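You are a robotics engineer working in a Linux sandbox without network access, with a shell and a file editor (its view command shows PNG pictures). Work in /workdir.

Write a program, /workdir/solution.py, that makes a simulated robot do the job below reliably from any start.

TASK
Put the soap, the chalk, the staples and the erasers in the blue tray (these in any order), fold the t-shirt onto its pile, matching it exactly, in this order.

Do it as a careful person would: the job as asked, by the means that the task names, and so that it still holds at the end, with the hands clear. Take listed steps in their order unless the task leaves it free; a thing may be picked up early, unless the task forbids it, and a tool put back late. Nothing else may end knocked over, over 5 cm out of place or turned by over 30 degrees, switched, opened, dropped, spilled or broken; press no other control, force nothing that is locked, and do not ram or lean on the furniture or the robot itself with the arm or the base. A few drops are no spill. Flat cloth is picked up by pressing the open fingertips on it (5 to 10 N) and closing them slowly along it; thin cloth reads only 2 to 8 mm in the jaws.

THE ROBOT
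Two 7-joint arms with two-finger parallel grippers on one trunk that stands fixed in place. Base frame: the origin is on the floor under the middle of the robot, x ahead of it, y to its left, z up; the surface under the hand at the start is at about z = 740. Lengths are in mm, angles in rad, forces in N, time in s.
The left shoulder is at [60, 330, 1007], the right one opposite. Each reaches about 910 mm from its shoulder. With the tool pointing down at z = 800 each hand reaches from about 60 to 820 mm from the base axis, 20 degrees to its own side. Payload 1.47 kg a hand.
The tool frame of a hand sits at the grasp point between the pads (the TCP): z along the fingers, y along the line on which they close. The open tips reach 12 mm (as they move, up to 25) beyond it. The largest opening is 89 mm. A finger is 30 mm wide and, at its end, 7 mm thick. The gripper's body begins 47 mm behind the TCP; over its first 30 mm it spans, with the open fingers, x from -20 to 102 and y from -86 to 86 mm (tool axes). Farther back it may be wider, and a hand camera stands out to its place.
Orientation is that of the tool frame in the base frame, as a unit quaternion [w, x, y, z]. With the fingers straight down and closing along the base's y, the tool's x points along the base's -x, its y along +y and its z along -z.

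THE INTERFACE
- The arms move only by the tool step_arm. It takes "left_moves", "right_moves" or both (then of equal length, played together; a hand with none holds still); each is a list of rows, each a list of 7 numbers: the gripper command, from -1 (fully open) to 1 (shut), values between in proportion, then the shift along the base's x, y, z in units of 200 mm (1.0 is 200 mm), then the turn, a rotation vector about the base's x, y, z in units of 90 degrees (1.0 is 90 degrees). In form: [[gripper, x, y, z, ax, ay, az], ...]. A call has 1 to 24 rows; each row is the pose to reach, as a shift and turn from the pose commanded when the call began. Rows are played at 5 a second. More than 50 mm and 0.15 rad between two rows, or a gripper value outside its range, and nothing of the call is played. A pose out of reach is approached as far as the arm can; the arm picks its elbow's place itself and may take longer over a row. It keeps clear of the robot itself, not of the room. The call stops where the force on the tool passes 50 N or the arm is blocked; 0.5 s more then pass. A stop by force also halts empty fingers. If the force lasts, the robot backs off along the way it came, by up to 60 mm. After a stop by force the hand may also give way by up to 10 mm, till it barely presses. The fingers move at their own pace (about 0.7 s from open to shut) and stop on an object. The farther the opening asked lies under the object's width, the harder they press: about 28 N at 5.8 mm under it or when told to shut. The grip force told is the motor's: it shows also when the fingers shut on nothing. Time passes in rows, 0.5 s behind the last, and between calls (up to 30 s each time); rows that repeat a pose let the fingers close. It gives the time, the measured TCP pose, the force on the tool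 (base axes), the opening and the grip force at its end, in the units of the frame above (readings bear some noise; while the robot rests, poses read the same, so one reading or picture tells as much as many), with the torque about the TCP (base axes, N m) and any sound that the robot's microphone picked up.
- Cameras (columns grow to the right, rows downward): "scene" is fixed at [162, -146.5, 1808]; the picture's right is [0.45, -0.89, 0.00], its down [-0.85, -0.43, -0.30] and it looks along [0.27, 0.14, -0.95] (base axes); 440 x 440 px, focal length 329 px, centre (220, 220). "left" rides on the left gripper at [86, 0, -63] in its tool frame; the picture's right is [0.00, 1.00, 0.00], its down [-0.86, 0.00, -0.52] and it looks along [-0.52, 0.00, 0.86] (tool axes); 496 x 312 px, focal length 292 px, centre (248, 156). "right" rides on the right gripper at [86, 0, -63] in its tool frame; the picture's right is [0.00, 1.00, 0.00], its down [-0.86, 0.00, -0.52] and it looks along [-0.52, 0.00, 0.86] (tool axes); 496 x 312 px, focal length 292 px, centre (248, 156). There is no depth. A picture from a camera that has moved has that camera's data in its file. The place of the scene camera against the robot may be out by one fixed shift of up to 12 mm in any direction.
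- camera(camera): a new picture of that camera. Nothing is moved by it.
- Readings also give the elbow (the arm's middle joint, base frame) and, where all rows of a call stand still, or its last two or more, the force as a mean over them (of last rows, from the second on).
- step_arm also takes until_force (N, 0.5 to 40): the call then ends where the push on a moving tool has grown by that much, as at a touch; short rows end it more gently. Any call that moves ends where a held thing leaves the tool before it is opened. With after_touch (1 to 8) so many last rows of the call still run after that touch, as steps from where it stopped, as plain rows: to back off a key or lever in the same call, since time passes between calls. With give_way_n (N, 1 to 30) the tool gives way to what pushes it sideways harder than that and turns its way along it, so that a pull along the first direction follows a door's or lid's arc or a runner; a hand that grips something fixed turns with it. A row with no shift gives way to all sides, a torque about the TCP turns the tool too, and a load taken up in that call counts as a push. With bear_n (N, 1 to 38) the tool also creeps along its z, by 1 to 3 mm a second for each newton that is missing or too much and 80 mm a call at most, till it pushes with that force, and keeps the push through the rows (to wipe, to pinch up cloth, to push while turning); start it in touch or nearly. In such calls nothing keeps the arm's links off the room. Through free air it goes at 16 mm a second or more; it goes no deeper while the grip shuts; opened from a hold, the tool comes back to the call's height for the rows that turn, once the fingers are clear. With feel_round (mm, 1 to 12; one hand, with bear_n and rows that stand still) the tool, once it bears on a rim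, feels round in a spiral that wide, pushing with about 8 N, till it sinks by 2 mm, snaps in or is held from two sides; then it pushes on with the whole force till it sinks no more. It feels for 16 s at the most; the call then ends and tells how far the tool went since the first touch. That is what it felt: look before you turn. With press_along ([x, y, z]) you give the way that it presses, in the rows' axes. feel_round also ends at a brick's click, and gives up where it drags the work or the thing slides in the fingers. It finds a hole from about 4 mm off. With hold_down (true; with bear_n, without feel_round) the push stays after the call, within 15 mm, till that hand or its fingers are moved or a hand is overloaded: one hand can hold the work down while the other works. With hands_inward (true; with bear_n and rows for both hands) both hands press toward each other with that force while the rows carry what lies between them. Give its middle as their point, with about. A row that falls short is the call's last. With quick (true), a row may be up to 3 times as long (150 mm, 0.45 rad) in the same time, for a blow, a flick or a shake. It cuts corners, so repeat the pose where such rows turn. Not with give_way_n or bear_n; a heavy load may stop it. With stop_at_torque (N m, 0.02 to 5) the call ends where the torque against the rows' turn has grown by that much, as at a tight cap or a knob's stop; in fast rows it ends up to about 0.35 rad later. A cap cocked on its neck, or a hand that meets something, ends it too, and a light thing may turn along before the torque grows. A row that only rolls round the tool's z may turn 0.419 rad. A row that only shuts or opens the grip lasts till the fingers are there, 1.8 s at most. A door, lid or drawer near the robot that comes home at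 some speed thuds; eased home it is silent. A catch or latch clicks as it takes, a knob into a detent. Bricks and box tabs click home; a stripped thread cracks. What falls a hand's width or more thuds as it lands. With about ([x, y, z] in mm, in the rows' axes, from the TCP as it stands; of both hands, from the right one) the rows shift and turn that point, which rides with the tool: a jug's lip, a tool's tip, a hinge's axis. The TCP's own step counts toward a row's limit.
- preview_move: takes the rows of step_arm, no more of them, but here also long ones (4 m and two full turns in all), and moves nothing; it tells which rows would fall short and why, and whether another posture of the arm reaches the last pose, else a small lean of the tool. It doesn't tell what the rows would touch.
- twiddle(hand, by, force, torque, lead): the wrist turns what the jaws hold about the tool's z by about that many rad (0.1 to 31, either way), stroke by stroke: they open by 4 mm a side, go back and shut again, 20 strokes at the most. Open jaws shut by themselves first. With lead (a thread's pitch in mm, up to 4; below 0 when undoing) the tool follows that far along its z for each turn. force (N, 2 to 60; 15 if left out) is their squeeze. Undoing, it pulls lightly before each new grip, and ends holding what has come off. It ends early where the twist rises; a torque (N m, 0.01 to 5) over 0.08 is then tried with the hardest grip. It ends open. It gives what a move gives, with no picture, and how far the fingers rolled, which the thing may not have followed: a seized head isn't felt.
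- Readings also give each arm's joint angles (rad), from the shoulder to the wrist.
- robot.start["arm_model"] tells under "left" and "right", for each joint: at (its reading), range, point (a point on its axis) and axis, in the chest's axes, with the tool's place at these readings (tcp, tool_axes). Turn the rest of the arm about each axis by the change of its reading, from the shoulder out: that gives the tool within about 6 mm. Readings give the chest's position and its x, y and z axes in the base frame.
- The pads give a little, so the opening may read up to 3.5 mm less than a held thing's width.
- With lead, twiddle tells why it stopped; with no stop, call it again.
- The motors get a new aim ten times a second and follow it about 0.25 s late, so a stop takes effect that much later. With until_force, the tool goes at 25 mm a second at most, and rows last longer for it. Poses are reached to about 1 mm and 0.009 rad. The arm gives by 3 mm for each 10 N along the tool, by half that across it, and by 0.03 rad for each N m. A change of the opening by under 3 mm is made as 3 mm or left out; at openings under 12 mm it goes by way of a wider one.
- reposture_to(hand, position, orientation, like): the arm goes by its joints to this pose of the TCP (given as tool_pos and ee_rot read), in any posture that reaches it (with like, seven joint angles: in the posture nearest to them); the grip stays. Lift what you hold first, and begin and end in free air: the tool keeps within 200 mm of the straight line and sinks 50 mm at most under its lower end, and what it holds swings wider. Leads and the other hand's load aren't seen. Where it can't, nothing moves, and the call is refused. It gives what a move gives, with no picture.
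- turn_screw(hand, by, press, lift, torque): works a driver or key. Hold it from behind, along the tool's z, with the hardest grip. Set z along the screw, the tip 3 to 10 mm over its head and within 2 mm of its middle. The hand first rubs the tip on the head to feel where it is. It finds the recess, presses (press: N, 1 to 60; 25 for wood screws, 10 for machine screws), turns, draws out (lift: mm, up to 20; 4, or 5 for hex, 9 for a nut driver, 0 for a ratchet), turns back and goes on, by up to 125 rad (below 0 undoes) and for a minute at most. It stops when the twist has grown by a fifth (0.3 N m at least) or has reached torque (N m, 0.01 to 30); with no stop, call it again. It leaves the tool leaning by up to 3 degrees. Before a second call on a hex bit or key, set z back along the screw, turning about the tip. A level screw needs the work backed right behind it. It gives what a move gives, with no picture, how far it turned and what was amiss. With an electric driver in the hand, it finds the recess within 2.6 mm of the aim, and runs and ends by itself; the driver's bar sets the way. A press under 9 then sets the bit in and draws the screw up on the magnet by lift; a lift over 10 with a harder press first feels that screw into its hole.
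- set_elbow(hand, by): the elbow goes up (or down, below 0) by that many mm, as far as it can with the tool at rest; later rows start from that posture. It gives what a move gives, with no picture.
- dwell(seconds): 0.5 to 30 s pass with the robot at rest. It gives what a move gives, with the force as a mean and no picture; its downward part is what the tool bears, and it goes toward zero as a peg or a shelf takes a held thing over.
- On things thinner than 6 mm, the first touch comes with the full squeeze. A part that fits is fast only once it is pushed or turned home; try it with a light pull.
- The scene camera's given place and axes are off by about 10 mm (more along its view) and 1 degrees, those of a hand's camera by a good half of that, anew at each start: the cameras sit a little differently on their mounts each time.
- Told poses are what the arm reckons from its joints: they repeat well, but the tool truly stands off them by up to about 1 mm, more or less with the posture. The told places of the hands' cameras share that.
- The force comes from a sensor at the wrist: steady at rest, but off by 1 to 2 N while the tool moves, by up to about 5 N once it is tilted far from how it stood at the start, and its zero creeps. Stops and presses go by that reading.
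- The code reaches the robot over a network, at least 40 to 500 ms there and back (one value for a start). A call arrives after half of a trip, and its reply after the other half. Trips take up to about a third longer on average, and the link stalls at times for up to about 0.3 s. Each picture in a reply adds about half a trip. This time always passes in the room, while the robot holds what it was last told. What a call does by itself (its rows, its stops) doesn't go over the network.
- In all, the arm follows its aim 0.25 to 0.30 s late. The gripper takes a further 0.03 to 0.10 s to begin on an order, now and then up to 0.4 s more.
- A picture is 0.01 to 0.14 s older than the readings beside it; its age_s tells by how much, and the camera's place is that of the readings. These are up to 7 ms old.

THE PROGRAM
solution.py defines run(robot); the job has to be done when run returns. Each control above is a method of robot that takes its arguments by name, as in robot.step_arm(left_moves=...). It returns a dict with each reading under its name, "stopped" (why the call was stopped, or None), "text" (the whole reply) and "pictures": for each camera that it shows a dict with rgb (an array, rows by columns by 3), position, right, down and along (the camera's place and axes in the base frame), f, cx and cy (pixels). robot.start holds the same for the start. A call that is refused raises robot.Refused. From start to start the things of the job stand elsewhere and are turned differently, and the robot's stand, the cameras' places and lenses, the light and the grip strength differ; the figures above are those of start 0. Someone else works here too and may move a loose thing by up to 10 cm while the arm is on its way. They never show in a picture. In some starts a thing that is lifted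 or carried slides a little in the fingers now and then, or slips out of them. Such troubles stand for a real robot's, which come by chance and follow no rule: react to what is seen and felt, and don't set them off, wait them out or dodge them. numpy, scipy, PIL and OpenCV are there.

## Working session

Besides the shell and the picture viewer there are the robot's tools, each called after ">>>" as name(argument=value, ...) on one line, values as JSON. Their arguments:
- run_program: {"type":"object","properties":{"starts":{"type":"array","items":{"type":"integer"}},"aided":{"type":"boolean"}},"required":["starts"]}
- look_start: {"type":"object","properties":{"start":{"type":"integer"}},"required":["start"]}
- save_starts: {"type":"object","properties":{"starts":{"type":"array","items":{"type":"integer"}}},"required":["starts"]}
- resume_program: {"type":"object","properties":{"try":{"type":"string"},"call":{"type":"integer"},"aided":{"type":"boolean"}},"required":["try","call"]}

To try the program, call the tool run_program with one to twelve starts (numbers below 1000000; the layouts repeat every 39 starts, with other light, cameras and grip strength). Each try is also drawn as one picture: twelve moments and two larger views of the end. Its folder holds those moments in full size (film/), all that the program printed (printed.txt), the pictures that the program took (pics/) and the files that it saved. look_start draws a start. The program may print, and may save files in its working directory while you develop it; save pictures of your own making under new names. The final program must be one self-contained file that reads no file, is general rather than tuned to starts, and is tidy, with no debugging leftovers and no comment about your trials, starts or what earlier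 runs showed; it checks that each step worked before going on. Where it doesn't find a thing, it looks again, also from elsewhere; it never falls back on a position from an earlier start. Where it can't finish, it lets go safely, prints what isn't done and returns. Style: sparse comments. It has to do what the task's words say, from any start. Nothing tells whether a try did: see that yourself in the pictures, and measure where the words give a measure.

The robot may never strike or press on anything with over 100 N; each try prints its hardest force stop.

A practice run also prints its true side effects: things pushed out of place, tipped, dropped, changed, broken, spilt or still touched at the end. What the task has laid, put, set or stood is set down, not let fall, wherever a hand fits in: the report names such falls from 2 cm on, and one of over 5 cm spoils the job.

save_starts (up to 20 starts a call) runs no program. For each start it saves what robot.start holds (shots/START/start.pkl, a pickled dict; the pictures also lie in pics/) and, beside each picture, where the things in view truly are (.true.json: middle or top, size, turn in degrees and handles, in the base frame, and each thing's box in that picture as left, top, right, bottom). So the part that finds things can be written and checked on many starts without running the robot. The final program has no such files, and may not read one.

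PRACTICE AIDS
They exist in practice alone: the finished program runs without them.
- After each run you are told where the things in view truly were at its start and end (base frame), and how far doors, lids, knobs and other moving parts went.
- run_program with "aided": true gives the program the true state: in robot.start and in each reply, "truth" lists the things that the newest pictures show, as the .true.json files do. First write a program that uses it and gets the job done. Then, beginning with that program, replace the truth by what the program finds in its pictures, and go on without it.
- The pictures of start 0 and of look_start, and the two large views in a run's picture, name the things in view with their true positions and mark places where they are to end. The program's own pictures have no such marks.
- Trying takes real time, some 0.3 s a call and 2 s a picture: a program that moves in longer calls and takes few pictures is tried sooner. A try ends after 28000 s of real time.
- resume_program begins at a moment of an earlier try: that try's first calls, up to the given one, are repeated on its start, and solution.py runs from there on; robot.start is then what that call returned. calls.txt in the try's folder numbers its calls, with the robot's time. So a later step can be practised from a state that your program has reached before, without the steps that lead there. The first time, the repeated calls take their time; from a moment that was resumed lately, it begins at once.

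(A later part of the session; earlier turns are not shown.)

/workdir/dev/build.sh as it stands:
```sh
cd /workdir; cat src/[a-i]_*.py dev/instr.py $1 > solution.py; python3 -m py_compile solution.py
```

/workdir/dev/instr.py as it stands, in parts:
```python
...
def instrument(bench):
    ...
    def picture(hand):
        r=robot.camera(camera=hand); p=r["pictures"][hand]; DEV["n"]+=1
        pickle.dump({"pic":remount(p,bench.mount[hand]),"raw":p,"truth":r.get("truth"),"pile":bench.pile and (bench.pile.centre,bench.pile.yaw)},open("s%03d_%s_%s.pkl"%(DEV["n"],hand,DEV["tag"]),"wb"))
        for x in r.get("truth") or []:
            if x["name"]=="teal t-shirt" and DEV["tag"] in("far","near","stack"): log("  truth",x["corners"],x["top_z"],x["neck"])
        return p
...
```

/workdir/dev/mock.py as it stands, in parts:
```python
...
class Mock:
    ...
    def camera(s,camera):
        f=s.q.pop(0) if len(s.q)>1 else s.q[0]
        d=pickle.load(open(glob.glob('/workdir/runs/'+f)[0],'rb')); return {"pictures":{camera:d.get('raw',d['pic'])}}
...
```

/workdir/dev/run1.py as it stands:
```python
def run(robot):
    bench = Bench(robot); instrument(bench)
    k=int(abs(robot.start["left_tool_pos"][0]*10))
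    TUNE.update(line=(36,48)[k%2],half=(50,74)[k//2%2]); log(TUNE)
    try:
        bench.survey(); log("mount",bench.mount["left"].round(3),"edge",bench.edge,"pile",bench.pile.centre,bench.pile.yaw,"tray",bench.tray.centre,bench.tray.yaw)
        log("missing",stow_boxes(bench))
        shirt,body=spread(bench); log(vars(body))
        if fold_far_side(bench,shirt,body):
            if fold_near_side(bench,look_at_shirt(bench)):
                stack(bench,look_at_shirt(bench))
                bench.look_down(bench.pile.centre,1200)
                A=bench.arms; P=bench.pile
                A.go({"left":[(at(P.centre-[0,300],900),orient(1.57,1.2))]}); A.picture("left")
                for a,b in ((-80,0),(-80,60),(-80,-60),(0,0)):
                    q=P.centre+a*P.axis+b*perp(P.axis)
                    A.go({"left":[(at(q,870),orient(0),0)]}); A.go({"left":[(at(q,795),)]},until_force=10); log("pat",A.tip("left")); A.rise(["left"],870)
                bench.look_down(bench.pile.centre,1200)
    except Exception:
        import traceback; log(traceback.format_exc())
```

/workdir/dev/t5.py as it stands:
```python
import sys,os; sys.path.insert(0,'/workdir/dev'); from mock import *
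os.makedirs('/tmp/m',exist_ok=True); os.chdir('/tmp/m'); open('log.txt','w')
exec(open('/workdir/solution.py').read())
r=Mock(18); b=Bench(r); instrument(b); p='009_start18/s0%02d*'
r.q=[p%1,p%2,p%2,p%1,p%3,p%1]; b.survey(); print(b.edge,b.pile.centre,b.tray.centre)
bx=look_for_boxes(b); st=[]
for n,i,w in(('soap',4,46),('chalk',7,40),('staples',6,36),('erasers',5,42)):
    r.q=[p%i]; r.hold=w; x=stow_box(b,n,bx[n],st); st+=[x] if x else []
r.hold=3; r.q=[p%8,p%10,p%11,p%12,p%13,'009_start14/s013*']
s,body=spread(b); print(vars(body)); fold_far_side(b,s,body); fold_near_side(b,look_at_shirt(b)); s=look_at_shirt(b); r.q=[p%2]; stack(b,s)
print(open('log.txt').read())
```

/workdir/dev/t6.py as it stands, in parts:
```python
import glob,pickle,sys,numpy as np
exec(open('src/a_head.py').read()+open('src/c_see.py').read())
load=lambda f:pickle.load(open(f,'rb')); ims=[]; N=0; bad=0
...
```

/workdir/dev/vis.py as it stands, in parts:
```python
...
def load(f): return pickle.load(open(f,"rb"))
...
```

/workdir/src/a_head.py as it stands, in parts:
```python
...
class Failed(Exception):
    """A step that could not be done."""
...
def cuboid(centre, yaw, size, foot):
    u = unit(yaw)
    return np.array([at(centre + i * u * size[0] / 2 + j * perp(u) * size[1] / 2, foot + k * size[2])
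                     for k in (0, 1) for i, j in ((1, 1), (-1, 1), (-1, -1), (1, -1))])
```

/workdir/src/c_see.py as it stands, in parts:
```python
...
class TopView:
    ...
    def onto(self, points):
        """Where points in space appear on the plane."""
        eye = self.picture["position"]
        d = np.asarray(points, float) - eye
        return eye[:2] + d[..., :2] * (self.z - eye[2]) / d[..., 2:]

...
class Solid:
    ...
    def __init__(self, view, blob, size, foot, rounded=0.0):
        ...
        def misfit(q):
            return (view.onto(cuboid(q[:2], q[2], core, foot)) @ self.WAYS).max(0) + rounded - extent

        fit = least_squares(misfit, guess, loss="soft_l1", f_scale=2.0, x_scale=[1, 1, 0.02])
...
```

View /workdir/v/c.png

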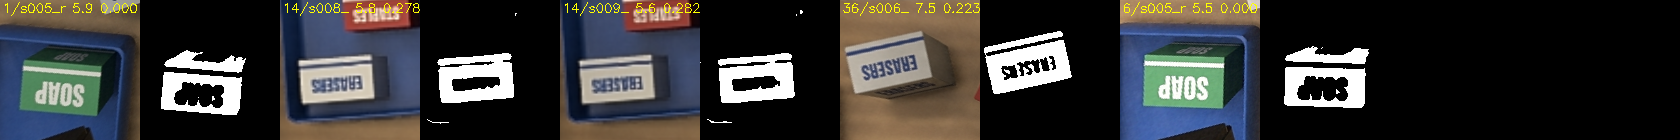

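```bash
cd /workdir; python3 - <<'E'
s=open('src/c_see.py').read()
s=s.replace("""            return (view.onto(cuboid(q[:2], q[2], core, foot)) @ self.WAYS).max(0) + rounded - extent
""","""            beyond = view.onto(cuboid(q[:2], q[2], core, foot)) @ self.WAYS + rounded - extent
            top, whole = beyond[4:].max(0), beyond.max(0)  # a shaded side may be missing from the blob
            return np.where(abs(top) < abs(whole), top, whole)
""")
open('src/c_see.py','w').write(s)
E
python3 dev/t6.py 'runs/009_start*/s00[1-9]*.pkl'; python3 dev/t1.py | cut -c1-200; sed -i "s/^bx=look_for_boxes(b)/r.q=[p%1,p%3]; bx=look_for_boxes(b)/" dev/t5.py; sh dev/build.sh dev/run1.py; python3 dev/t5.py 2>&1 | cut -c1-220
```

```text
FALSE runs/009_start6/s008_left_heap.pkl soap [419. -82.] 2.4 [410.0, -96.0, 758.0]
FALSE runs/009_start6/s009_left_long.pkl soap [419. -82.] 2.7 [410.0, -96.0, 758.0]
175 0
_start0 8 [ 1.2 -2.5 -0.1] [ 0.58 -0.02  0.4 ] e0 8.2 e1 3.0 [('blue', [-7.0, 1.0], (-0.8), 1.7), ('fold', [2.0, -3.0], (-0.3), 4.4), 283.7377487954666]
_start1 6 [ -3.4   0.7 -10.3] [ 0.63 -0.25  0.45] e0 8.2 e1 3.7 [('fold', [1.0, -3.0], (-0.9), 5.1), 191.55105946040106]
start14 7 [ 0.6  5.  -3.2] [-0.23 -0.51 -0.11] e0 9.0 e1 1.4 [186.5282518977874]
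start18 7 [-1.7  2.6  8.2] [-0.08  0.74  1.48] e0 4.9 e1 3.1 [('blue', [-9.0, 2.0], (-1.4), 1.7), ('fold', [3.0, -12.0], (-2.0), 7.1), 232.981945581923, ('fold', [0.0, -10.0], (1.1), 7.2)]
start23 8 [-1.1  0.6 -4.4] [ 0.33 -0.15  0.42] e0 3.9 e1 3.1 [('blue', [-0.0, 0.0], (-0.0), 2.7), ('fold', [-3.0, -1.0], (0.9), 5.2), 286.910726425973, ('fold', [-3.0, -3.0], (1.0), 6.1)]
start29 8 [-6.2 -2.5  6.4] [-0.07  0.19  0.48] e0 7.2 e1 3.5 [237.46388733917289]
_start3 9 [0.  4.7 5.9] [ 0.8  -0.14 -0.23] e0 4.6 e1 3.1 [('fold', [0.0, -6.0], (-0.5), 5.7), 336.2066356441227, ('fold', [-2.0, -7.0], (1.6), 7.2)]
start36 7 [0.3 3.3 4.2] [-0.22  0.14  0.01] e0 4.6 e1 1.9 [('fold', [-2.0, -2.0], (-1.0), 5.7), 237.6832773539744, ('fold', [-3.0, -0.0], (0.6), 5.9)]
_start6 7 [-2.3  6.2  1.5] [-0.09  0.24  0.72] e0 6.1 e1 5.3 [('blue', [-8.0, 5.0], (-1.2), 1.9), ('fold', [-1.0, -8.0], (-4.0), 7.3), 233.14696736835685]
_start7 9 [ 4.4 -2.   9.6] [-0.38 -0.65 -0.45] e0 3.2 e1 2.9 [('fold', [-4.0, -7.0], (-0.9), 6.1), 288.29417596134255, ('fold', [-7.0, -8.0], (3.0), 8.2)]
[ 5.26749532 10.25219912 14.01116652] [2.39680223 5.61467251 9.81957611]
234.57423984293408 [454.15 534.92] [ 491.55 -115.07]
{'collar_error': 1.1578843412174236, 'width': np.float64(304.62370372025896), 'neck': array([343.73, 201.03]), 'up': array([-1.  ,  0.05]), 'hem': array([718.29, 182.14]), 'length': 375.03381262169495, 'sun_aside': np.fl
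[2|50] soap -> [ 399.74 -109.27]
[3|62] chalk -> [ 461.61 -113.18]
[3|78] staples -> [ 511.51 -116.33]
[3|89] erasers -> [ 567.4  -119.86]
[3|98]    bear l:[487, 299, 746] F[0.0, 0.0, 0.0] o3
[3|109] long -> [760.   374.35]
[3|118]    bear l:[395, 187, 746] F[0.0, 0.0, 0.0] o3
[3|129] long -> [760.   374.35]
[3|143]    bear l:[756, 364, 746] F[0.0, 0.0, 0.0] o3 r:[354, 139, 746] F[0.0, 0.0, 0.0] o3
[3|153]    unti l:[251, 374, 1035] F[0.0, 0.0, 0.0] o3 r:[289, -105, 1035] F[0.0, 0.0, 0.0] o3
[3|163] diag -> None
[3|177]    bear l:[349, 237, 746] F[0.0, 0.0, 0.0] o3 r:[394, 74, 746] F[0.0, 0.0, 0.0] o3
[3|185]    unti l:[285, 348, 1175] F[0.0, 0.0, 0.0] o3 r:[255, 145, 1175] F[0.0, 0.0, 0.0] o3
[3|198] shoulders -> [ 0.99 -0.15]
[3|213]    bear l:[371, 336, 746] F[0.0, 0.0, 0.0] o3 r:[367, 98, 746] F[0.0, 0.0, 0.0] o3
[3|223]    unti l:[820, 247, 1175] F[0.0, 0.0, 0.0] o3 r:[729, -2, 1175] F[0.0, 0.0, 0.0] o3
[3|235] hemto -> [-0.94  0.34]
[3|250]    bear l:[698, 88, 746] F[0.0, 0.0, 0.0] o3 r:[366, 105, 746] F[0.0, 0.0, 0.0] o3
[3|260]    unti l:[270, 381, 1100] F[0.0, 0.0, 0.0] o3 r:[270, 28, 1100] F[0.0, 0.0, 0.0] o3
[3|270] far -> True
[3|285]    bear l:[529, 318, 746] F[0.0, 0.0, 0.0] o3 r:[530, 58, 746] F[0.0, 0.0, 0.0] o3
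[3|290]    unti l:[661, 326, 895] F[0.0, 0.0, 0.0] o3 r:[662, 51, 895] F[0.0, 0.0, 0.0] o3
[3|299] near -> True
[3|314]    bear l:[530, 166, 752] F[0.0, 0.0, 0.0] o3
[3|326] stack -> True
```

```bash
cd /workdir; python3 - <<'E'
import glob,json
o=[]
for s in range(39):
    for f in glob.glob(f'shots/{s}/pics/*.true.json'):
        J=json.load(open(f)); J=J if isinstance(J,list) else next(v for v in J.values() if isinstance(v,list))
        t=[t for t in J if t['name']=='teal t-shirt']
        if t: o.append('%d:%d,%d'%(s,round(t[0]['centre'][0]/50)*50,round(t[0]['centre'][1]/25)*25)); break
print(*o)
E
```

```text
0:600,200 1:500,275 2:650,175 3:650,150 4:650,125 5:650,225 6:550,225 7:600,175 8:650,175 9:550,300 10:550,250 11:500,325 12:550,150 13:550,300 14:500,200 15:500,150 16:650,200 17:650,100 18:550,225 19:650,250 20:600,200 21:600,250 22:650,150 23:600,200 24:650,225 25:550,150 26:550,275 27:650,150 28:600,275 29:550,275 30:600,175 31:600,200 32:650,150 33:600,200 34:600,225 35:650,125 36:550,125 37:500,125 38:600,250
```

```bash
cd /workdir; python3 - <<'E'
s=open('dev/instr.py').read()
s=s.replace('''        r=robot.camera(camera=hand);''','''        if A.state["time"]>DEV.get("cap",520): raise Failed("dev cap")
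        r=robot.camera(camera=hand);''')
open('dev/instr.py','w').write(s)
E
sh dev/build.sh dev/run1.py
```

```text
(no output)
```

>>> run_program(starts=[0,1,3,7,9,11,14,17,18,19,23,37], aided=true)

```text
start 0: the program ran to its end; ended at 520 s after 229 calls; force stops 0; side effects: none; picture: runs/010_start0/film.png
truly, at the start (base frame, mm): soap middle [382.0, 377.0, 754.0], turned -98.0 degrees; soft tray top [518.0, -132.0, 744.0], turned -88.0 degrees; chalk middle [403.0, 259.0, 752.0], turned -92.0 degrees; staples middle [369.0, 123.0, 753.0], turned -116.0 degrees; erasers middle [397.0, 20.0, 755.0], turned -94.0 degrees; teal t-shirt middle [597.0, 204.0, 772.0], its own corners (two of the hem, then the upper outer ends) [[676.0, 209.0, 741.0], [604.0, 200.0, 741.0], [547.0, 302.0, 741.0], [652.0, 127.0, 741.0]], the middle of its top edge [513.0, 226.0, 745.0], 20% lying open; blue tray middle [518.0, -132.0, 755.0], turned -88.0 degrees
truly, at the end (base frame, mm): soap middle [423.0, -132.0, 758.0], turned -88.0 degrees; soft tray top [516.0, -132.0, 744.0], turned -88.0 degrees; chalk middle [479.0, -133.0, 756.0], turned -89.0 degrees; staples middle [536.0, -133.0, 757.0], turned -88.0 degrees; erasers middle [595.0, -132.0, 759.0], turned -88.0 degrees; teal t-shirt middle [587.0, 239.0, 755.0], its own corners (two of the hem, then the upper outer ends) [[647.0, 188.0, 757.0], [795.0, 359.0, 749.0], [606.0, 205.0, 741.0], [374.0, 202.0, 753.0]], the middle of its top edge [482.0, 134.0, 767.0], 41% lying open; blue tray middle [516.0, -132.0, 755.0], turned -88.0 degrees; soft goods tote middle [712.0, -340.0, 785.0], turned -90.0 degrees

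start 1: the program ran to its end; ended at 529 s after 225 calls; force stops 0; side effects: none; picture: runs/010_start1/film.png
truly, at the start (base frame, mm): soap middle [297.0, 427.0, 754.0], turned -95.0 degrees; soft tray top [458.0, -50.0, 744.0], turned -95.0 degrees; chalk middle [294.0, 284.0, 752.0], turned -103.0 degrees; staples middle [258.0, 185.0, 753.0], turned -102.0 degrees; erasers middle [265.0, 45.0, 755.0], turned -72.0 degrees; teal t-shirt middle [500.0, 276.0, 775.0], its own corners (two of the hem, then the upper outer ends) [[507.0, 320.0, 741.0], [527.0, 270.0, 742.0], [509.0, 161.0, 741.0], [442.0, 316.0, 741.0]], the middle of its top edge [499.0, 247.0, 796.0], 18% lying open; blue tray middle [458.0, -50.0, 755.0], turned -95.0 degrees
truly, at the end (base frame, mm): soap middle [367.0, -43.0, 758.0], turned -96.0 degrees; soft tray top [458.0, -50.0, 744.0], turned -95.0 degrees; chalk middle [427.0, -50.0, 756.0], turned -96.0 degrees; staples middle [478.0, -56.0, 757.0], turned -95.0 degrees; erasers middle [537.0, -58.0, 759.0], turned -95.0 degrees; teal t-shirt middle [572.0, 283.0, 748.0], its own corners (two of the hem, then the upper outer ends) [[439.0, 395.0, 741.0], [391.0, 227.0, 744.0], [590.0, 180.0, 752.0], [630.0, 373.0, 758.0]], the middle of its top edge [721.0, 228.0, 750.0], 75% lying open; soft goods tote middle [657.0, -290.0, 785.0], turned -90.0 degrees; blue tray middle [458.0, -50.0, 755.0], turned -95.0 degrees

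start 3: the program ran to its end; ended at 280 s after 130 calls; force stops 0; side effects: none; picture: runs/010_start3/film.png
truly, at the start (base frame, mm): soap middle [415.0, 314.0, 754.0], turned -76.0 degrees; soft tray top [574.0, -169.0, 744.0], turned -94.0 degrees; chalk middle [393.0, 202.0, 752.0], turned -95.0 degrees; staples middle [427.0, 103.0, 753.0], turned -86.0 degrees; erasers middle [392.0, -13.0, 755.0], turned -85.0 degrees; teal t-shirt middle [650.0, 150.0, 775.0], its own corners (two of the hem, then the upper outer ends) [[643.0, 106.0, 741.0], [623.0, 156.0, 742.0], [640.0, 266.0, 741.0], [708.0, 110.0, 741.0]], the middle of its top edge [651.0, 180.0, 796.0], 18% lying open; blue tray middle [574.0, -169.0, 755.0], turned -94.0 degrees; folded teal t-shirt middle [565.0, 502.0, 779.0], turned -92.0 degrees
truly, at the end (base frame, mm): soap middle [482.0, -168.0, 758.0], turned -94.0 degrees; soft tray top [573.0, -169.0, 744.0], turned -94.0 degrees; chalk middle [544.0, -170.0, 756.0], turned -94.0 degrees; staples middle [601.0, -177.0, 757.0], turned -94.0 degrees; erasers middle [660.0, -178.0, 759.0], turned -94.0 degrees; teal t-shirt middle [567.0, 132.0, 747.0], its own corners (two of the hem, then the upper outer ends) [[648.0, 360.0, 742.0], [448.0, 314.0, 749.0], [362.0, 37.0, 753.0], [603.0, 29.0, 747.0]], the middle of its top edge [600.0, -58.0, 742.0], 78% lying open; blue tray middle [573.0, -169.0, 755.0], turned -94.0 degrees; folded teal t-shirt middle [565.0, 502.0, 779.0], turned -92.0 degrees; folded teal t-shirt middle [575.0, 502.0, 758.0], turned -95.0 degrees; pile board middle [562.0, 506.0, 744.0], turned -93.0 degrees; soft goods tote middle [762.0, -390.0, 785.0], turned -90.0 degrees

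start 7: the program ran to its end; ended at 490 s after 234 calls; force stops 0; side effects: none; picture: runs/010_start7/film.png
truly, at the start (base frame, mm): soap middle [373.0, 331.0, 754.0], turned -112.0 degrees; soft tray top [515.0, -185.0, 744.0], turned -90.0 degrees; chalk middle [377.0, 226.0, 752.0], turned -79.0 degrees; staples middle [368.0, 109.0, 753.0], turned -90.0 degrees; erasers middle [402.0, 4.0, 755.0], turned -55.0 degrees; teal t-shirt middle [603.0, 172.0, 772.0], its own corners (two of the hem, then the upper outer ends) [[524.0, 168.0, 741.0], [596.0, 177.0, 741.0], [652.0, 74.0, 741.0], [548.0, 249.0, 741.0]], the middle of its top edge [687.0, 150.0, 745.0], 21% lying open; blue tray middle [515.0, -185.0, 755.0], turned -90.0 degrees; soft goods tote middle [712.0, -390.0, 785.0], turned -90.0 degrees
truly, at the end (base frame, mm): soap middle [418.0, -176.0, 758.0], turned -91.0 degrees; soft tray top [515.0, -185.0, 744.0], turned -90.0 degrees; chalk middle [480.0, -182.0, 756.0], turned -91.0 degrees; staples middle [537.0, -186.0, 757.0], turned -91.0 degrees; erasers middle [596.0, -183.0, 759.0], turned -91.0 degrees; teal t-shirt middle [527.0, 134.0, 746.0], its own corners (two of the hem, then the upper outer ends) [[650.0, 313.0, 766.0], [395.0, 353.0, 754.0], [308.0, 21.0, 751.0], [581.0, 37.0, 752.0]], the middle of its top edge [542.0, -45.0, 742.0], 81% lying open; blue tray middle [515.0, -185.0, 755.0], turned -90.0 degrees; folded teal t-shirt middle [535.0, 517.0, 779.0], turned -93.0 degrees; folded teal t-shirt middle [545.0, 516.0, 758.0], turned -96.0 degrees; pile board middle [532.0, 521.0, 744.0], turned -94.0 degrees; soft goods tote middle [712.0, -390.0, 785.0], turned -90.0 degrees

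start 9: the program ran to its end; ended at 491 s after 211 calls; force stops 0; side effects: none; picture: runs/010_start9/film.png
truly, at the start (base frame, mm): soap middle [352.0, 477.0, 754.0], turned -98.0 degrees; soft tray top [470.0, -38.0, 744.0], turned -90.0 degrees; chalk middle [345.0, 346.0, 752.0], turned -112.0 degrees; staples middle [344.0, 246.0, 753.0], turned -122.0 degrees; erasers middle [301.0, 112.0, 755.0], turned -95.0 degrees; teal t-shirt middle [550.0, 300.0, 775.0], its own corners (two of the hem, then the upper outer ends) [[543.0, 256.0, 741.0], [523.0, 306.0, 742.0], [540.0, 416.0, 741.0], [608.0, 261.0, 741.0]], the middle of its top edge [550.0, 330.0, 796.0], 18% lying open; blue tray middle [470.0, -38.0, 755.0], turned -90.0 degrees; soft goods tote middle [647.0, -241.0, 785.0], turned -91.0 degrees
truly, at the end (base frame, mm): soap middle [378.0, -34.0, 758.0], turned -90.0 degrees; soft tray top [470.0, -38.0, 744.0], turned -90.0 degrees; chalk middle [438.0, -35.0, 756.0], turned -90.0 degrees; staples middle [493.0, -36.0, 757.0], turned -90.0 degrees; erasers middle [553.0, -41.0, 759.0], turned -90.0 degrees; teal t-shirt middle [540.0, 281.0, 746.0], its own corners (two of the hem, then the upper outer ends) [[664.0, 493.0, 747.0], [412.0, 474.0, 742.0], [322.0, 177.0, 747.0], [542.0, 184.0, 746.0]], the middle of its top edge [557.0, 96.0, 742.0], 78% lying open; blue tray middle [470.0, -38.0, 755.0], turned -90.0 degrees; folded teal t-shirt middle [473.0, 670.0, 779.0], turned -86.0 degrees; folded teal t-shirt middle [485.0, 676.0, 758.0], turned -89.0 degrees; pile board middle [470.0, 674.0, 744.0], turned -88.0 degrees; yellow hose plug middle [544.0, 842.0, 754.0], turned -179.0 degrees; yellow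 hose plug middle [582.0, 842.0, 754.0], turned -178.0 degrees; red hose plug middle [616.0, 842.0, 754.0], turned 0.0 degrees; red hose plug middle [654.0, 842.0, 754.0], turned -180.0 degrees; soft goods tote middle [647.0, -241.0, 785.0], turned -91.0 degrees; blue hose plug middle [688.0, 842.0, 754.0], turned -177.0 degrees

start 11: the program ran to its end; ended at 498 s after 186 calls; force stops 0; side effects: none; picture: runs/010_start11/film.png
truly, at the start (base frame, mm): soap middle [269.0, 503.0, 754.0], turned -78.0 degrees; soft tray top [434.0, -36.0, 744.0], turned -87.0 degrees; chalk middle [296.0, 369.0, 752.0], turned -89.0 degrees; staples middle [296.0, 225.0, 753.0], turned -112.0 degrees; erasers middle [300.0, 105.0, 755.0], turned -55.0 degrees; teal t-shirt middle [500.0, 326.0, 775.0], its own corners (two of the hem, then the upper outer ends) [[507.0, 370.0, 741.0], [527.0, 320.0, 742.0], [509.0, 211.0, 741.0], [442.0, 366.0, 741.0]], the middle of its top edge [499.0, 297.0, 796.0], 18% lying open; blue tray middle [434.0, -36.0, 755.0], turned -87.0 degrees; soft goods tote middle [612.0, -240.0, 785.0], turned -90.0 degrees; folded teal t-shirt middle [437.0, 674.0, 779.0], turned -90.0 degrees; folded teal t-shirt middle [447.0, 678.0, 758.0], turned -92.0 degrees; pile board middle [435.0, 679.0, 744.0], turned -91.0 degrees
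truly, at the end (base frame, mm): soap middle [338.0, -42.0, 758.0], turned -88.0 degrees; soft tray top [430.0, -37.0, 744.0], turned -87.0 degrees; chalk middle [404.0, -38.0, 756.0], turned -88.0 degrees; staples middle [454.0, -39.0, 757.0], turned -88.0 degrees; erasers middle [512.0, -36.0, 759.0], turned -88.0 degrees; teal t-shirt middle [568.0, 291.0, 748.0], its own corners (two of the hem, then the upper outer ends) [[670.0, 477.0, 761.0], [518.0, 502.0, 742.0], [581.0, 181.0, 745.0], [550.0, 202.0, 741.0]], the middle of its top edge [569.0, 102.0, 746.0], 55% lying open; folded teal t-shirt middle [437.0, 674.0, 779.0], turned -90.0 degrees; folded teal t-shirt middle [447.0, 678.0, 758.0], turned -92.0 degrees; soft goods tote middle [612.0, -240.0, 785.0], turned -90.0 degrees; pile board middle [435.0, 679.0, 744.0], turned -91.0 degrees; yellow hose plug middle [494.0, 842.0, 754.0], turned -179.0 degrees; blue tray middle [430.0, -37.0, 755.0], turned -87.0 degrees; yellow hose plug middle [532.0, 842.0, 754.0], turned -178.0 degrees; red hose plug middle [566.0, 842.0, 754.0], turned 0.0 degrees; red hose plug middle [604.0, 842.0, 754.0], turned -180.0 degrees

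start 14: the program ran to its end; ended at 530 s after 242 calls; force stops 0; side effects: none; picture: runs/010_start14/film.png
truly, at the start (base frame, mm): soap middle [252.0, 378.0, 754.0], turned -72.0 degrees; soft tray top [409.0, -121.0, 744.0], turned -86.0 degrees; chalk middle [253.0, 239.0, 752.0], turned -68.0 degrees; staples middle [289.0, 123.0, 753.0], turned -71.0 degrees; erasers middle [313.0, 32.0, 755.0], turned -88.0 degrees; teal t-shirt middle [497.0, 204.0, 772.0], its own corners (two of the hem, then the upper outer ends) [[576.0, 209.0, 741.0], [504.0, 200.0, 741.0], [447.0, 302.0, 741.0], [552.0, 127.0, 741.0]], the middle of its top edge [413.0, 226.0, 745.0], 20% lying open; blue tray middle [409.0, -121.0, 755.0], turned -86.0 degrees; soft goods tote middle [612.0, -340.0, 785.0], turned -90.0 degrees
truly, at the end (base frame, mm): soap middle [318.0, -127.0, 758.0], turned -86.0 degrees; soft tray top [408.0, -121.0, 744.0], turned -86.0 degrees; chalk middle [379.0, -124.0, 756.0], turned -86.0 degrees; staples middle [436.0, -124.0, 757.0], turned -86.0 degrees; erasers middle [495.0, -119.0, 759.0], turned -86.0 degrees; teal t-shirt middle [580.0, 201.0, 751.0], its own corners (two of the hem, then the upper outer ends) [[390.0, 94.0, 742.0], [406.0, 304.0, 742.0], [671.0, 324.0, 741.0], [616.0, 138.0, 756.0]], the middle of its top edge [742.0, 191.0, 751.0], 68% lying open; soft goods tote middle [612.0, -340.0, 785.0], turned -90.0 degrees; blue tray middle [408.0, -121.0, 755.0], turned -86.0 degrees

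start 17: the program ran to its end; ended at 521 s after 219 calls; force stops 0; side effects: none; picture: runs/010_start17/film.png
truly, at the start (base frame, mm): soap middle [459.0, 269.0, 754.0], turned -96.0 degrees; soft tray top [605.0, -220.0, 744.0], turned -94.0 degrees; chalk middle [386.0, 124.0, 752.0], turned -96.0 degrees; staples middle [401.0, 13.0, 753.0], turned -65.0 degrees; erasers middle [390.0, -92.0, 755.0], turned -92.0 degrees; teal t-shirt middle [647.0, 104.0, 772.0], its own corners (two of the hem, then the upper outer ends) [[726.0, 109.0, 741.0], [654.0, 100.0, 741.0], [598.0, 202.0, 741.0], [702.0, 27.0, 741.0]], the middle of its top edge [563.0, 126.0, 745.0], 20% lying open; blue tray middle [605.0, -220.0, 755.0], turned -94.0 degrees
truly, at the end (base frame, mm): soap middle [512.0, -214.0, 758.0], turned -94.0 degrees; soft tray top [605.0, -220.0, 744.0], turned -94.0 degrees; chalk middle [573.0, -216.0, 756.0], turned -94.0 degrees; staples middle [631.0, -219.0, 757.0], turned -94.0 degrees; erasers middle [690.0, -224.0, 759.0], turned -95.0 degrees; teal t-shirt middle [557.0, 53.0, 746.0], its own corners (two of the hem, then the upper outer ends) [[538.0, 302.0, 741.0], [540.0, 128.0, 742.0], [771.0, -93.0, 756.0], [320.0, 39.0, 748.0]], the middle of its top edge [530.0, -115.0, 742.0], 73% lying open; blue tray middle [605.0, -220.0, 755.0], turned -94.0 degrees

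start 18: the program ran to its end; ended at 527 s after 234 calls; force stops 0; side effects: none; picture: runs/010_start18/film.png
truly, at the start (base frame, mm): soap middle [361.0, 359.0, 754.0], turned -114.0 degrees; soft tray top [502.0, -120.0, 744.0], turned -92.0 degrees; chalk middle [325.0, 257.0, 752.0], turned -92.0 degrees; staples middle [318.0, 167.0, 753.0], turned -91.0 degrees; erasers middle [301.0, -11.0, 755.0], turned -93.0 degrees; teal t-shirt middle [553.0, 222.0, 772.0], its own corners (two of the hem, then the upper outer ends) [[474.0, 218.0, 741.0], [546.0, 227.0, 741.0], [602.0, 124.0, 741.0], [498.0, 299.0, 741.0]], the middle of its top edge [637.0, 200.0, 745.0], 21% lying open; blue tray middle [502.0, -120.0, 755.0], turned -92.0 degrees; folded teal t-shirt middle [453.0, 547.0, 779.0], turned -92.0 degrees; soft goods tote middle [673.0, -339.0, 785.0], turned -91.0 degrees; folded teal t-shirt middle [463.0, 547.0, 758.0], turned -95.0 degrees; pile board middle [451.0, 551.0, 744.0], turned -94.0 degrees
truly, at the end (base frame, mm): soap middle [409.0, -120.0, 758.0], turned -92.0 degrees; soft tray top [499.0, -120.0, 744.0], turned -92.0 degrees; chalk middle [470.0, -122.0, 756.0], turned -92.0 degrees; staples middle [527.0, -132.0, 757.0], turned -91.0 degrees; erasers middle [585.0, -132.0, 759.0], turned -92.0 degrees; teal t-shirt middle [513.0, 160.0, 751.0], its own corners (two of the hem, then the upper outer ends) [[470.0, 377.0, 742.0], [498.0, 227.0, 748.0], [688.0, 22.0, 741.0], [306.0, 131.0, 743.0]], the middle of its top edge [527.0, 7.0, 742.0], 53% lying open; blue tray middle [499.0, -120.0, 755.0], turned -92.0 degrees; soft goods tote middle [673.0, -339.0, 785.0], turned -91.0 degrees

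start 19: the program ran to its end; ended at 362 s after 174 calls; force stops 0; side effects: none; picture: runs/010_start19/film.png
truly, at the start (base frame, mm): soap middle [455.0, 421.0, 754.0], turned -104.0 degrees; soft tray top [532.0, -84.0, 744.0], turned -86.0 degrees; chalk middle [387.0, 301.0, 752.0], turned -86.0 degrees; staples middle [450.0, 196.0, 753.0], turned -94.0 degrees; erasers middle [435.0, 73.0, 755.0], turned -82.0 degrees; teal t-shirt middle [647.0, 254.0, 772.0], its own corners (two of the hem, then the upper outer ends) [[726.0, 259.0, 741.0], [654.0, 250.0, 741.0], [597.0, 352.0, 741.0], [702.0, 177.0, 741.0]], the middle of its top edge [563.0, 276.0, 745.0], 20% lying open; blue tray middle [532.0, -84.0, 755.0], turned -86.0 degrees
truly, at the end (base frame, mm): soap middle [434.0, -85.0, 758.0], turned -86.0 degrees; soft tray top [527.0, -84.0, 744.0], turned -86.0 degrees; chalk middle [499.0, -84.0, 756.0], turned -86.0 degrees; staples middle [547.0, -79.0, 757.0], turned -87.0 degrees; erasers middle [608.0, -80.0, 759.0], turned -86.0 degrees; teal t-shirt middle [595.0, 257.0, 746.0], its own corners (two of the hem, then the upper outer ends) [[778.0, 100.0, 753.0], [801.0, 331.0, 743.0], [528.0, 498.0, 755.0], [468.0, 137.0, 751.0]], the middle of its top edge [416.0, 276.0, 742.0], 86% lying open; blue tray middle [527.0, -84.0, 755.0], turned -86.0 degrees; soft goods tote middle [762.0, -290.0, 785.0], turned -90.0 degrees

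start 23: the program ran to its end; ended at 460 s after 205 calls; force stops 0; side effects: none; picture: runs/010_start23/film.png
truly, at the start (base frame, mm): soap middle [350.0, 363.0, 754.0], turned -104.0 degrees; soft tray top [544.0, -138.0, 744.0], turned -90.0 degrees; chalk middle [386.0, 262.0, 752.0], turned -70.0 degrees; staples middle [380.0, 154.0, 753.0], turned -118.0 degrees; erasers middle [376.0, 24.0, 755.0], turned -71.0 degrees; teal t-shirt middle [600.0, 200.0, 775.0], its own corners (two of the hem, then the upper outer ends) [[593.0, 156.0, 741.0], [573.0, 206.0, 742.0], [590.0, 316.0, 741.0], [658.0, 161.0, 741.0]], the middle of its top edge [601.0, 230.0, 796.0], 18% lying open; blue tray middle [544.0, -138.0, 755.0], turned -90.0 degrees
truly, at the end (base frame, mm): soap middle [449.0, -135.0, 758.0], turned -91.0 degrees; soft tray top [541.0, -138.0, 744.0], turned -90.0 degrees; chalk middle [512.0, -137.0, 756.0], turned -91.0 degrees; staples middle [569.0, -137.0, 757.0], turned -90.0 degrees; erasers middle [628.0, -138.0, 759.0], turned -90.0 degrees; teal t-shirt middle [525.0, 547.0, 805.0], its own corners (two of the hem, then the upper outer ends) [[564.0, 637.0, 796.0], [571.0, 541.0, 798.0], [585.0, 557.0, 790.0], [584.0, 596.0, 798.0]], the middle of its top edge [645.0, 536.0, 791.0], 29% lying open; folded teal t-shirt middle [527.0, 552.0, 779.0], turned -85.0 degrees; folded teal t-shirt middle [539.0, 559.0, 758.0], turned -88.0 degrees; pile board middle [526.0, 557.0, 744.0], turned -86.0 degrees; blue tray middle [541.0, -138.0, 755.0], turned -90.0 degrees; yellow hose plug middle [594.0, 742.0, 754.0], turned -179.0 degrees; soft goods tote middle [719.0, -339.0, 785.0], turned -89.0 degrees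; yellow hose plug middle [632.0, 742.0, 754.0], turned -178.0 degrees; red hose plug middle [666.0, 742.0, 754.0], turned 0.0 degrees; red hose plug middle [704.0, 742.0, 754.0], turned -180.0 degrees

start 37: the program ran to its end; ended at 479 s after 207 calls; force stops 0; side effects: none; picture: runs/010_start37/film.png
truly, at the start (base frame, mm): soap middle [256.0, 283.0, 754.0], turned -120.0 degrees; soft tray top [417.0, -222.0, 744.0], turned -88.0 degrees; chalk middle [272.0, 150.0, 752.0], turned -105.0 degrees; staples middle [269.0, 36.0, 753.0], turned -116.0 degrees; erasers middle [248.0, -80.0, 755.0], turned -106.0 degrees; teal t-shirt middle [500.0, 126.0, 775.0], its own corners (two of the hem, then the upper outer ends) [[507.0, 170.0, 741.0], [527.0, 120.0, 742.0], [509.0, 11.0, 741.0], [442.0, 166.0, 741.0]], the middle of its top edge [499.0, 97.0, 796.0], 18% lying open; blue tray middle [417.0, -222.0, 755.0], turned -88.0 degrees; soft goods tote middle [589.0, -437.0, 785.0], turned -90.0 degrees
truly, at the end (base frame, mm): soap middle [323.0, -220.0, 758.0], turned -87.0 degrees; soft tray top [416.0, -222.0, 744.0], turned -88.0 degrees; chalk middle [382.0, -223.0, 756.0], turned -87.0 degrees; staples middle [440.0, -220.0, 757.0], turned -87.0 degrees; erasers middle [499.0, -217.0, 759.0], turned -88.0 degrees; teal t-shirt middle [418.0, 448.0, 803.0], its own corners (two of the hem, then the upper outer ends) [[460.0, 461.0, 791.0], [447.0, 407.0, 791.0], [525.0, 439.0, 776.0], [494.0, 446.0, 797.0]], the middle of its top edge [520.0, 447.0, 779.0], 28% lying open; blue tray middle [416.0, -222.0, 755.0], turned -88.0 degrees; folded teal t-shirt middle [397.0, 462.0, 779.0], turned -96.0 degrees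; soft goods tote middle [589.0, -437.0, 785.0], turned -90.0 degrees; folded teal t-shirt middle [407.0, 459.0, 758.0], turned -99.0 degrees; pile board middle [409.0, 465.0, 744.0], turned -96.0 degrees; yellow hose plug middle [494.0, 642.0, 754.0], turned -179.0 degrees; yellow hose plug middle [532.0, 642.0, 754.0], turned -178.0 degrees; red hose plug middle [566.0, 642.0, 754.0], turned 0.0 degrees
```

```bash
cd /workdir; ls; wc -l src/*.py dev/instr.py dev/run1.py; ls runs | tail -20
```

```text
__pycache__
dev
pics
runs
shots
solution.py
src
start0
v
   68 src/a_head.py
  136 src/b_arms.py
  190 src/c_see.py
   66 src/d_outline.py
   83 src/e_bench.py
  143 src/f_boxes.py
  145 src/g_hold.py
  144 src/h_spread.py
   80 src/i_fold.py
   33 dev/instr.py
   20 dev/run1.py
 1108 total
009_start19
009_start23
009_start29
009_start3
009_start36
009_start6
009_start7
009_start9
010_start0
010_start1
010_start11
010_start14
010_start17
010_start18
010_start19
010_start23
010_start3
010_start37
010_start7
010_start9
```

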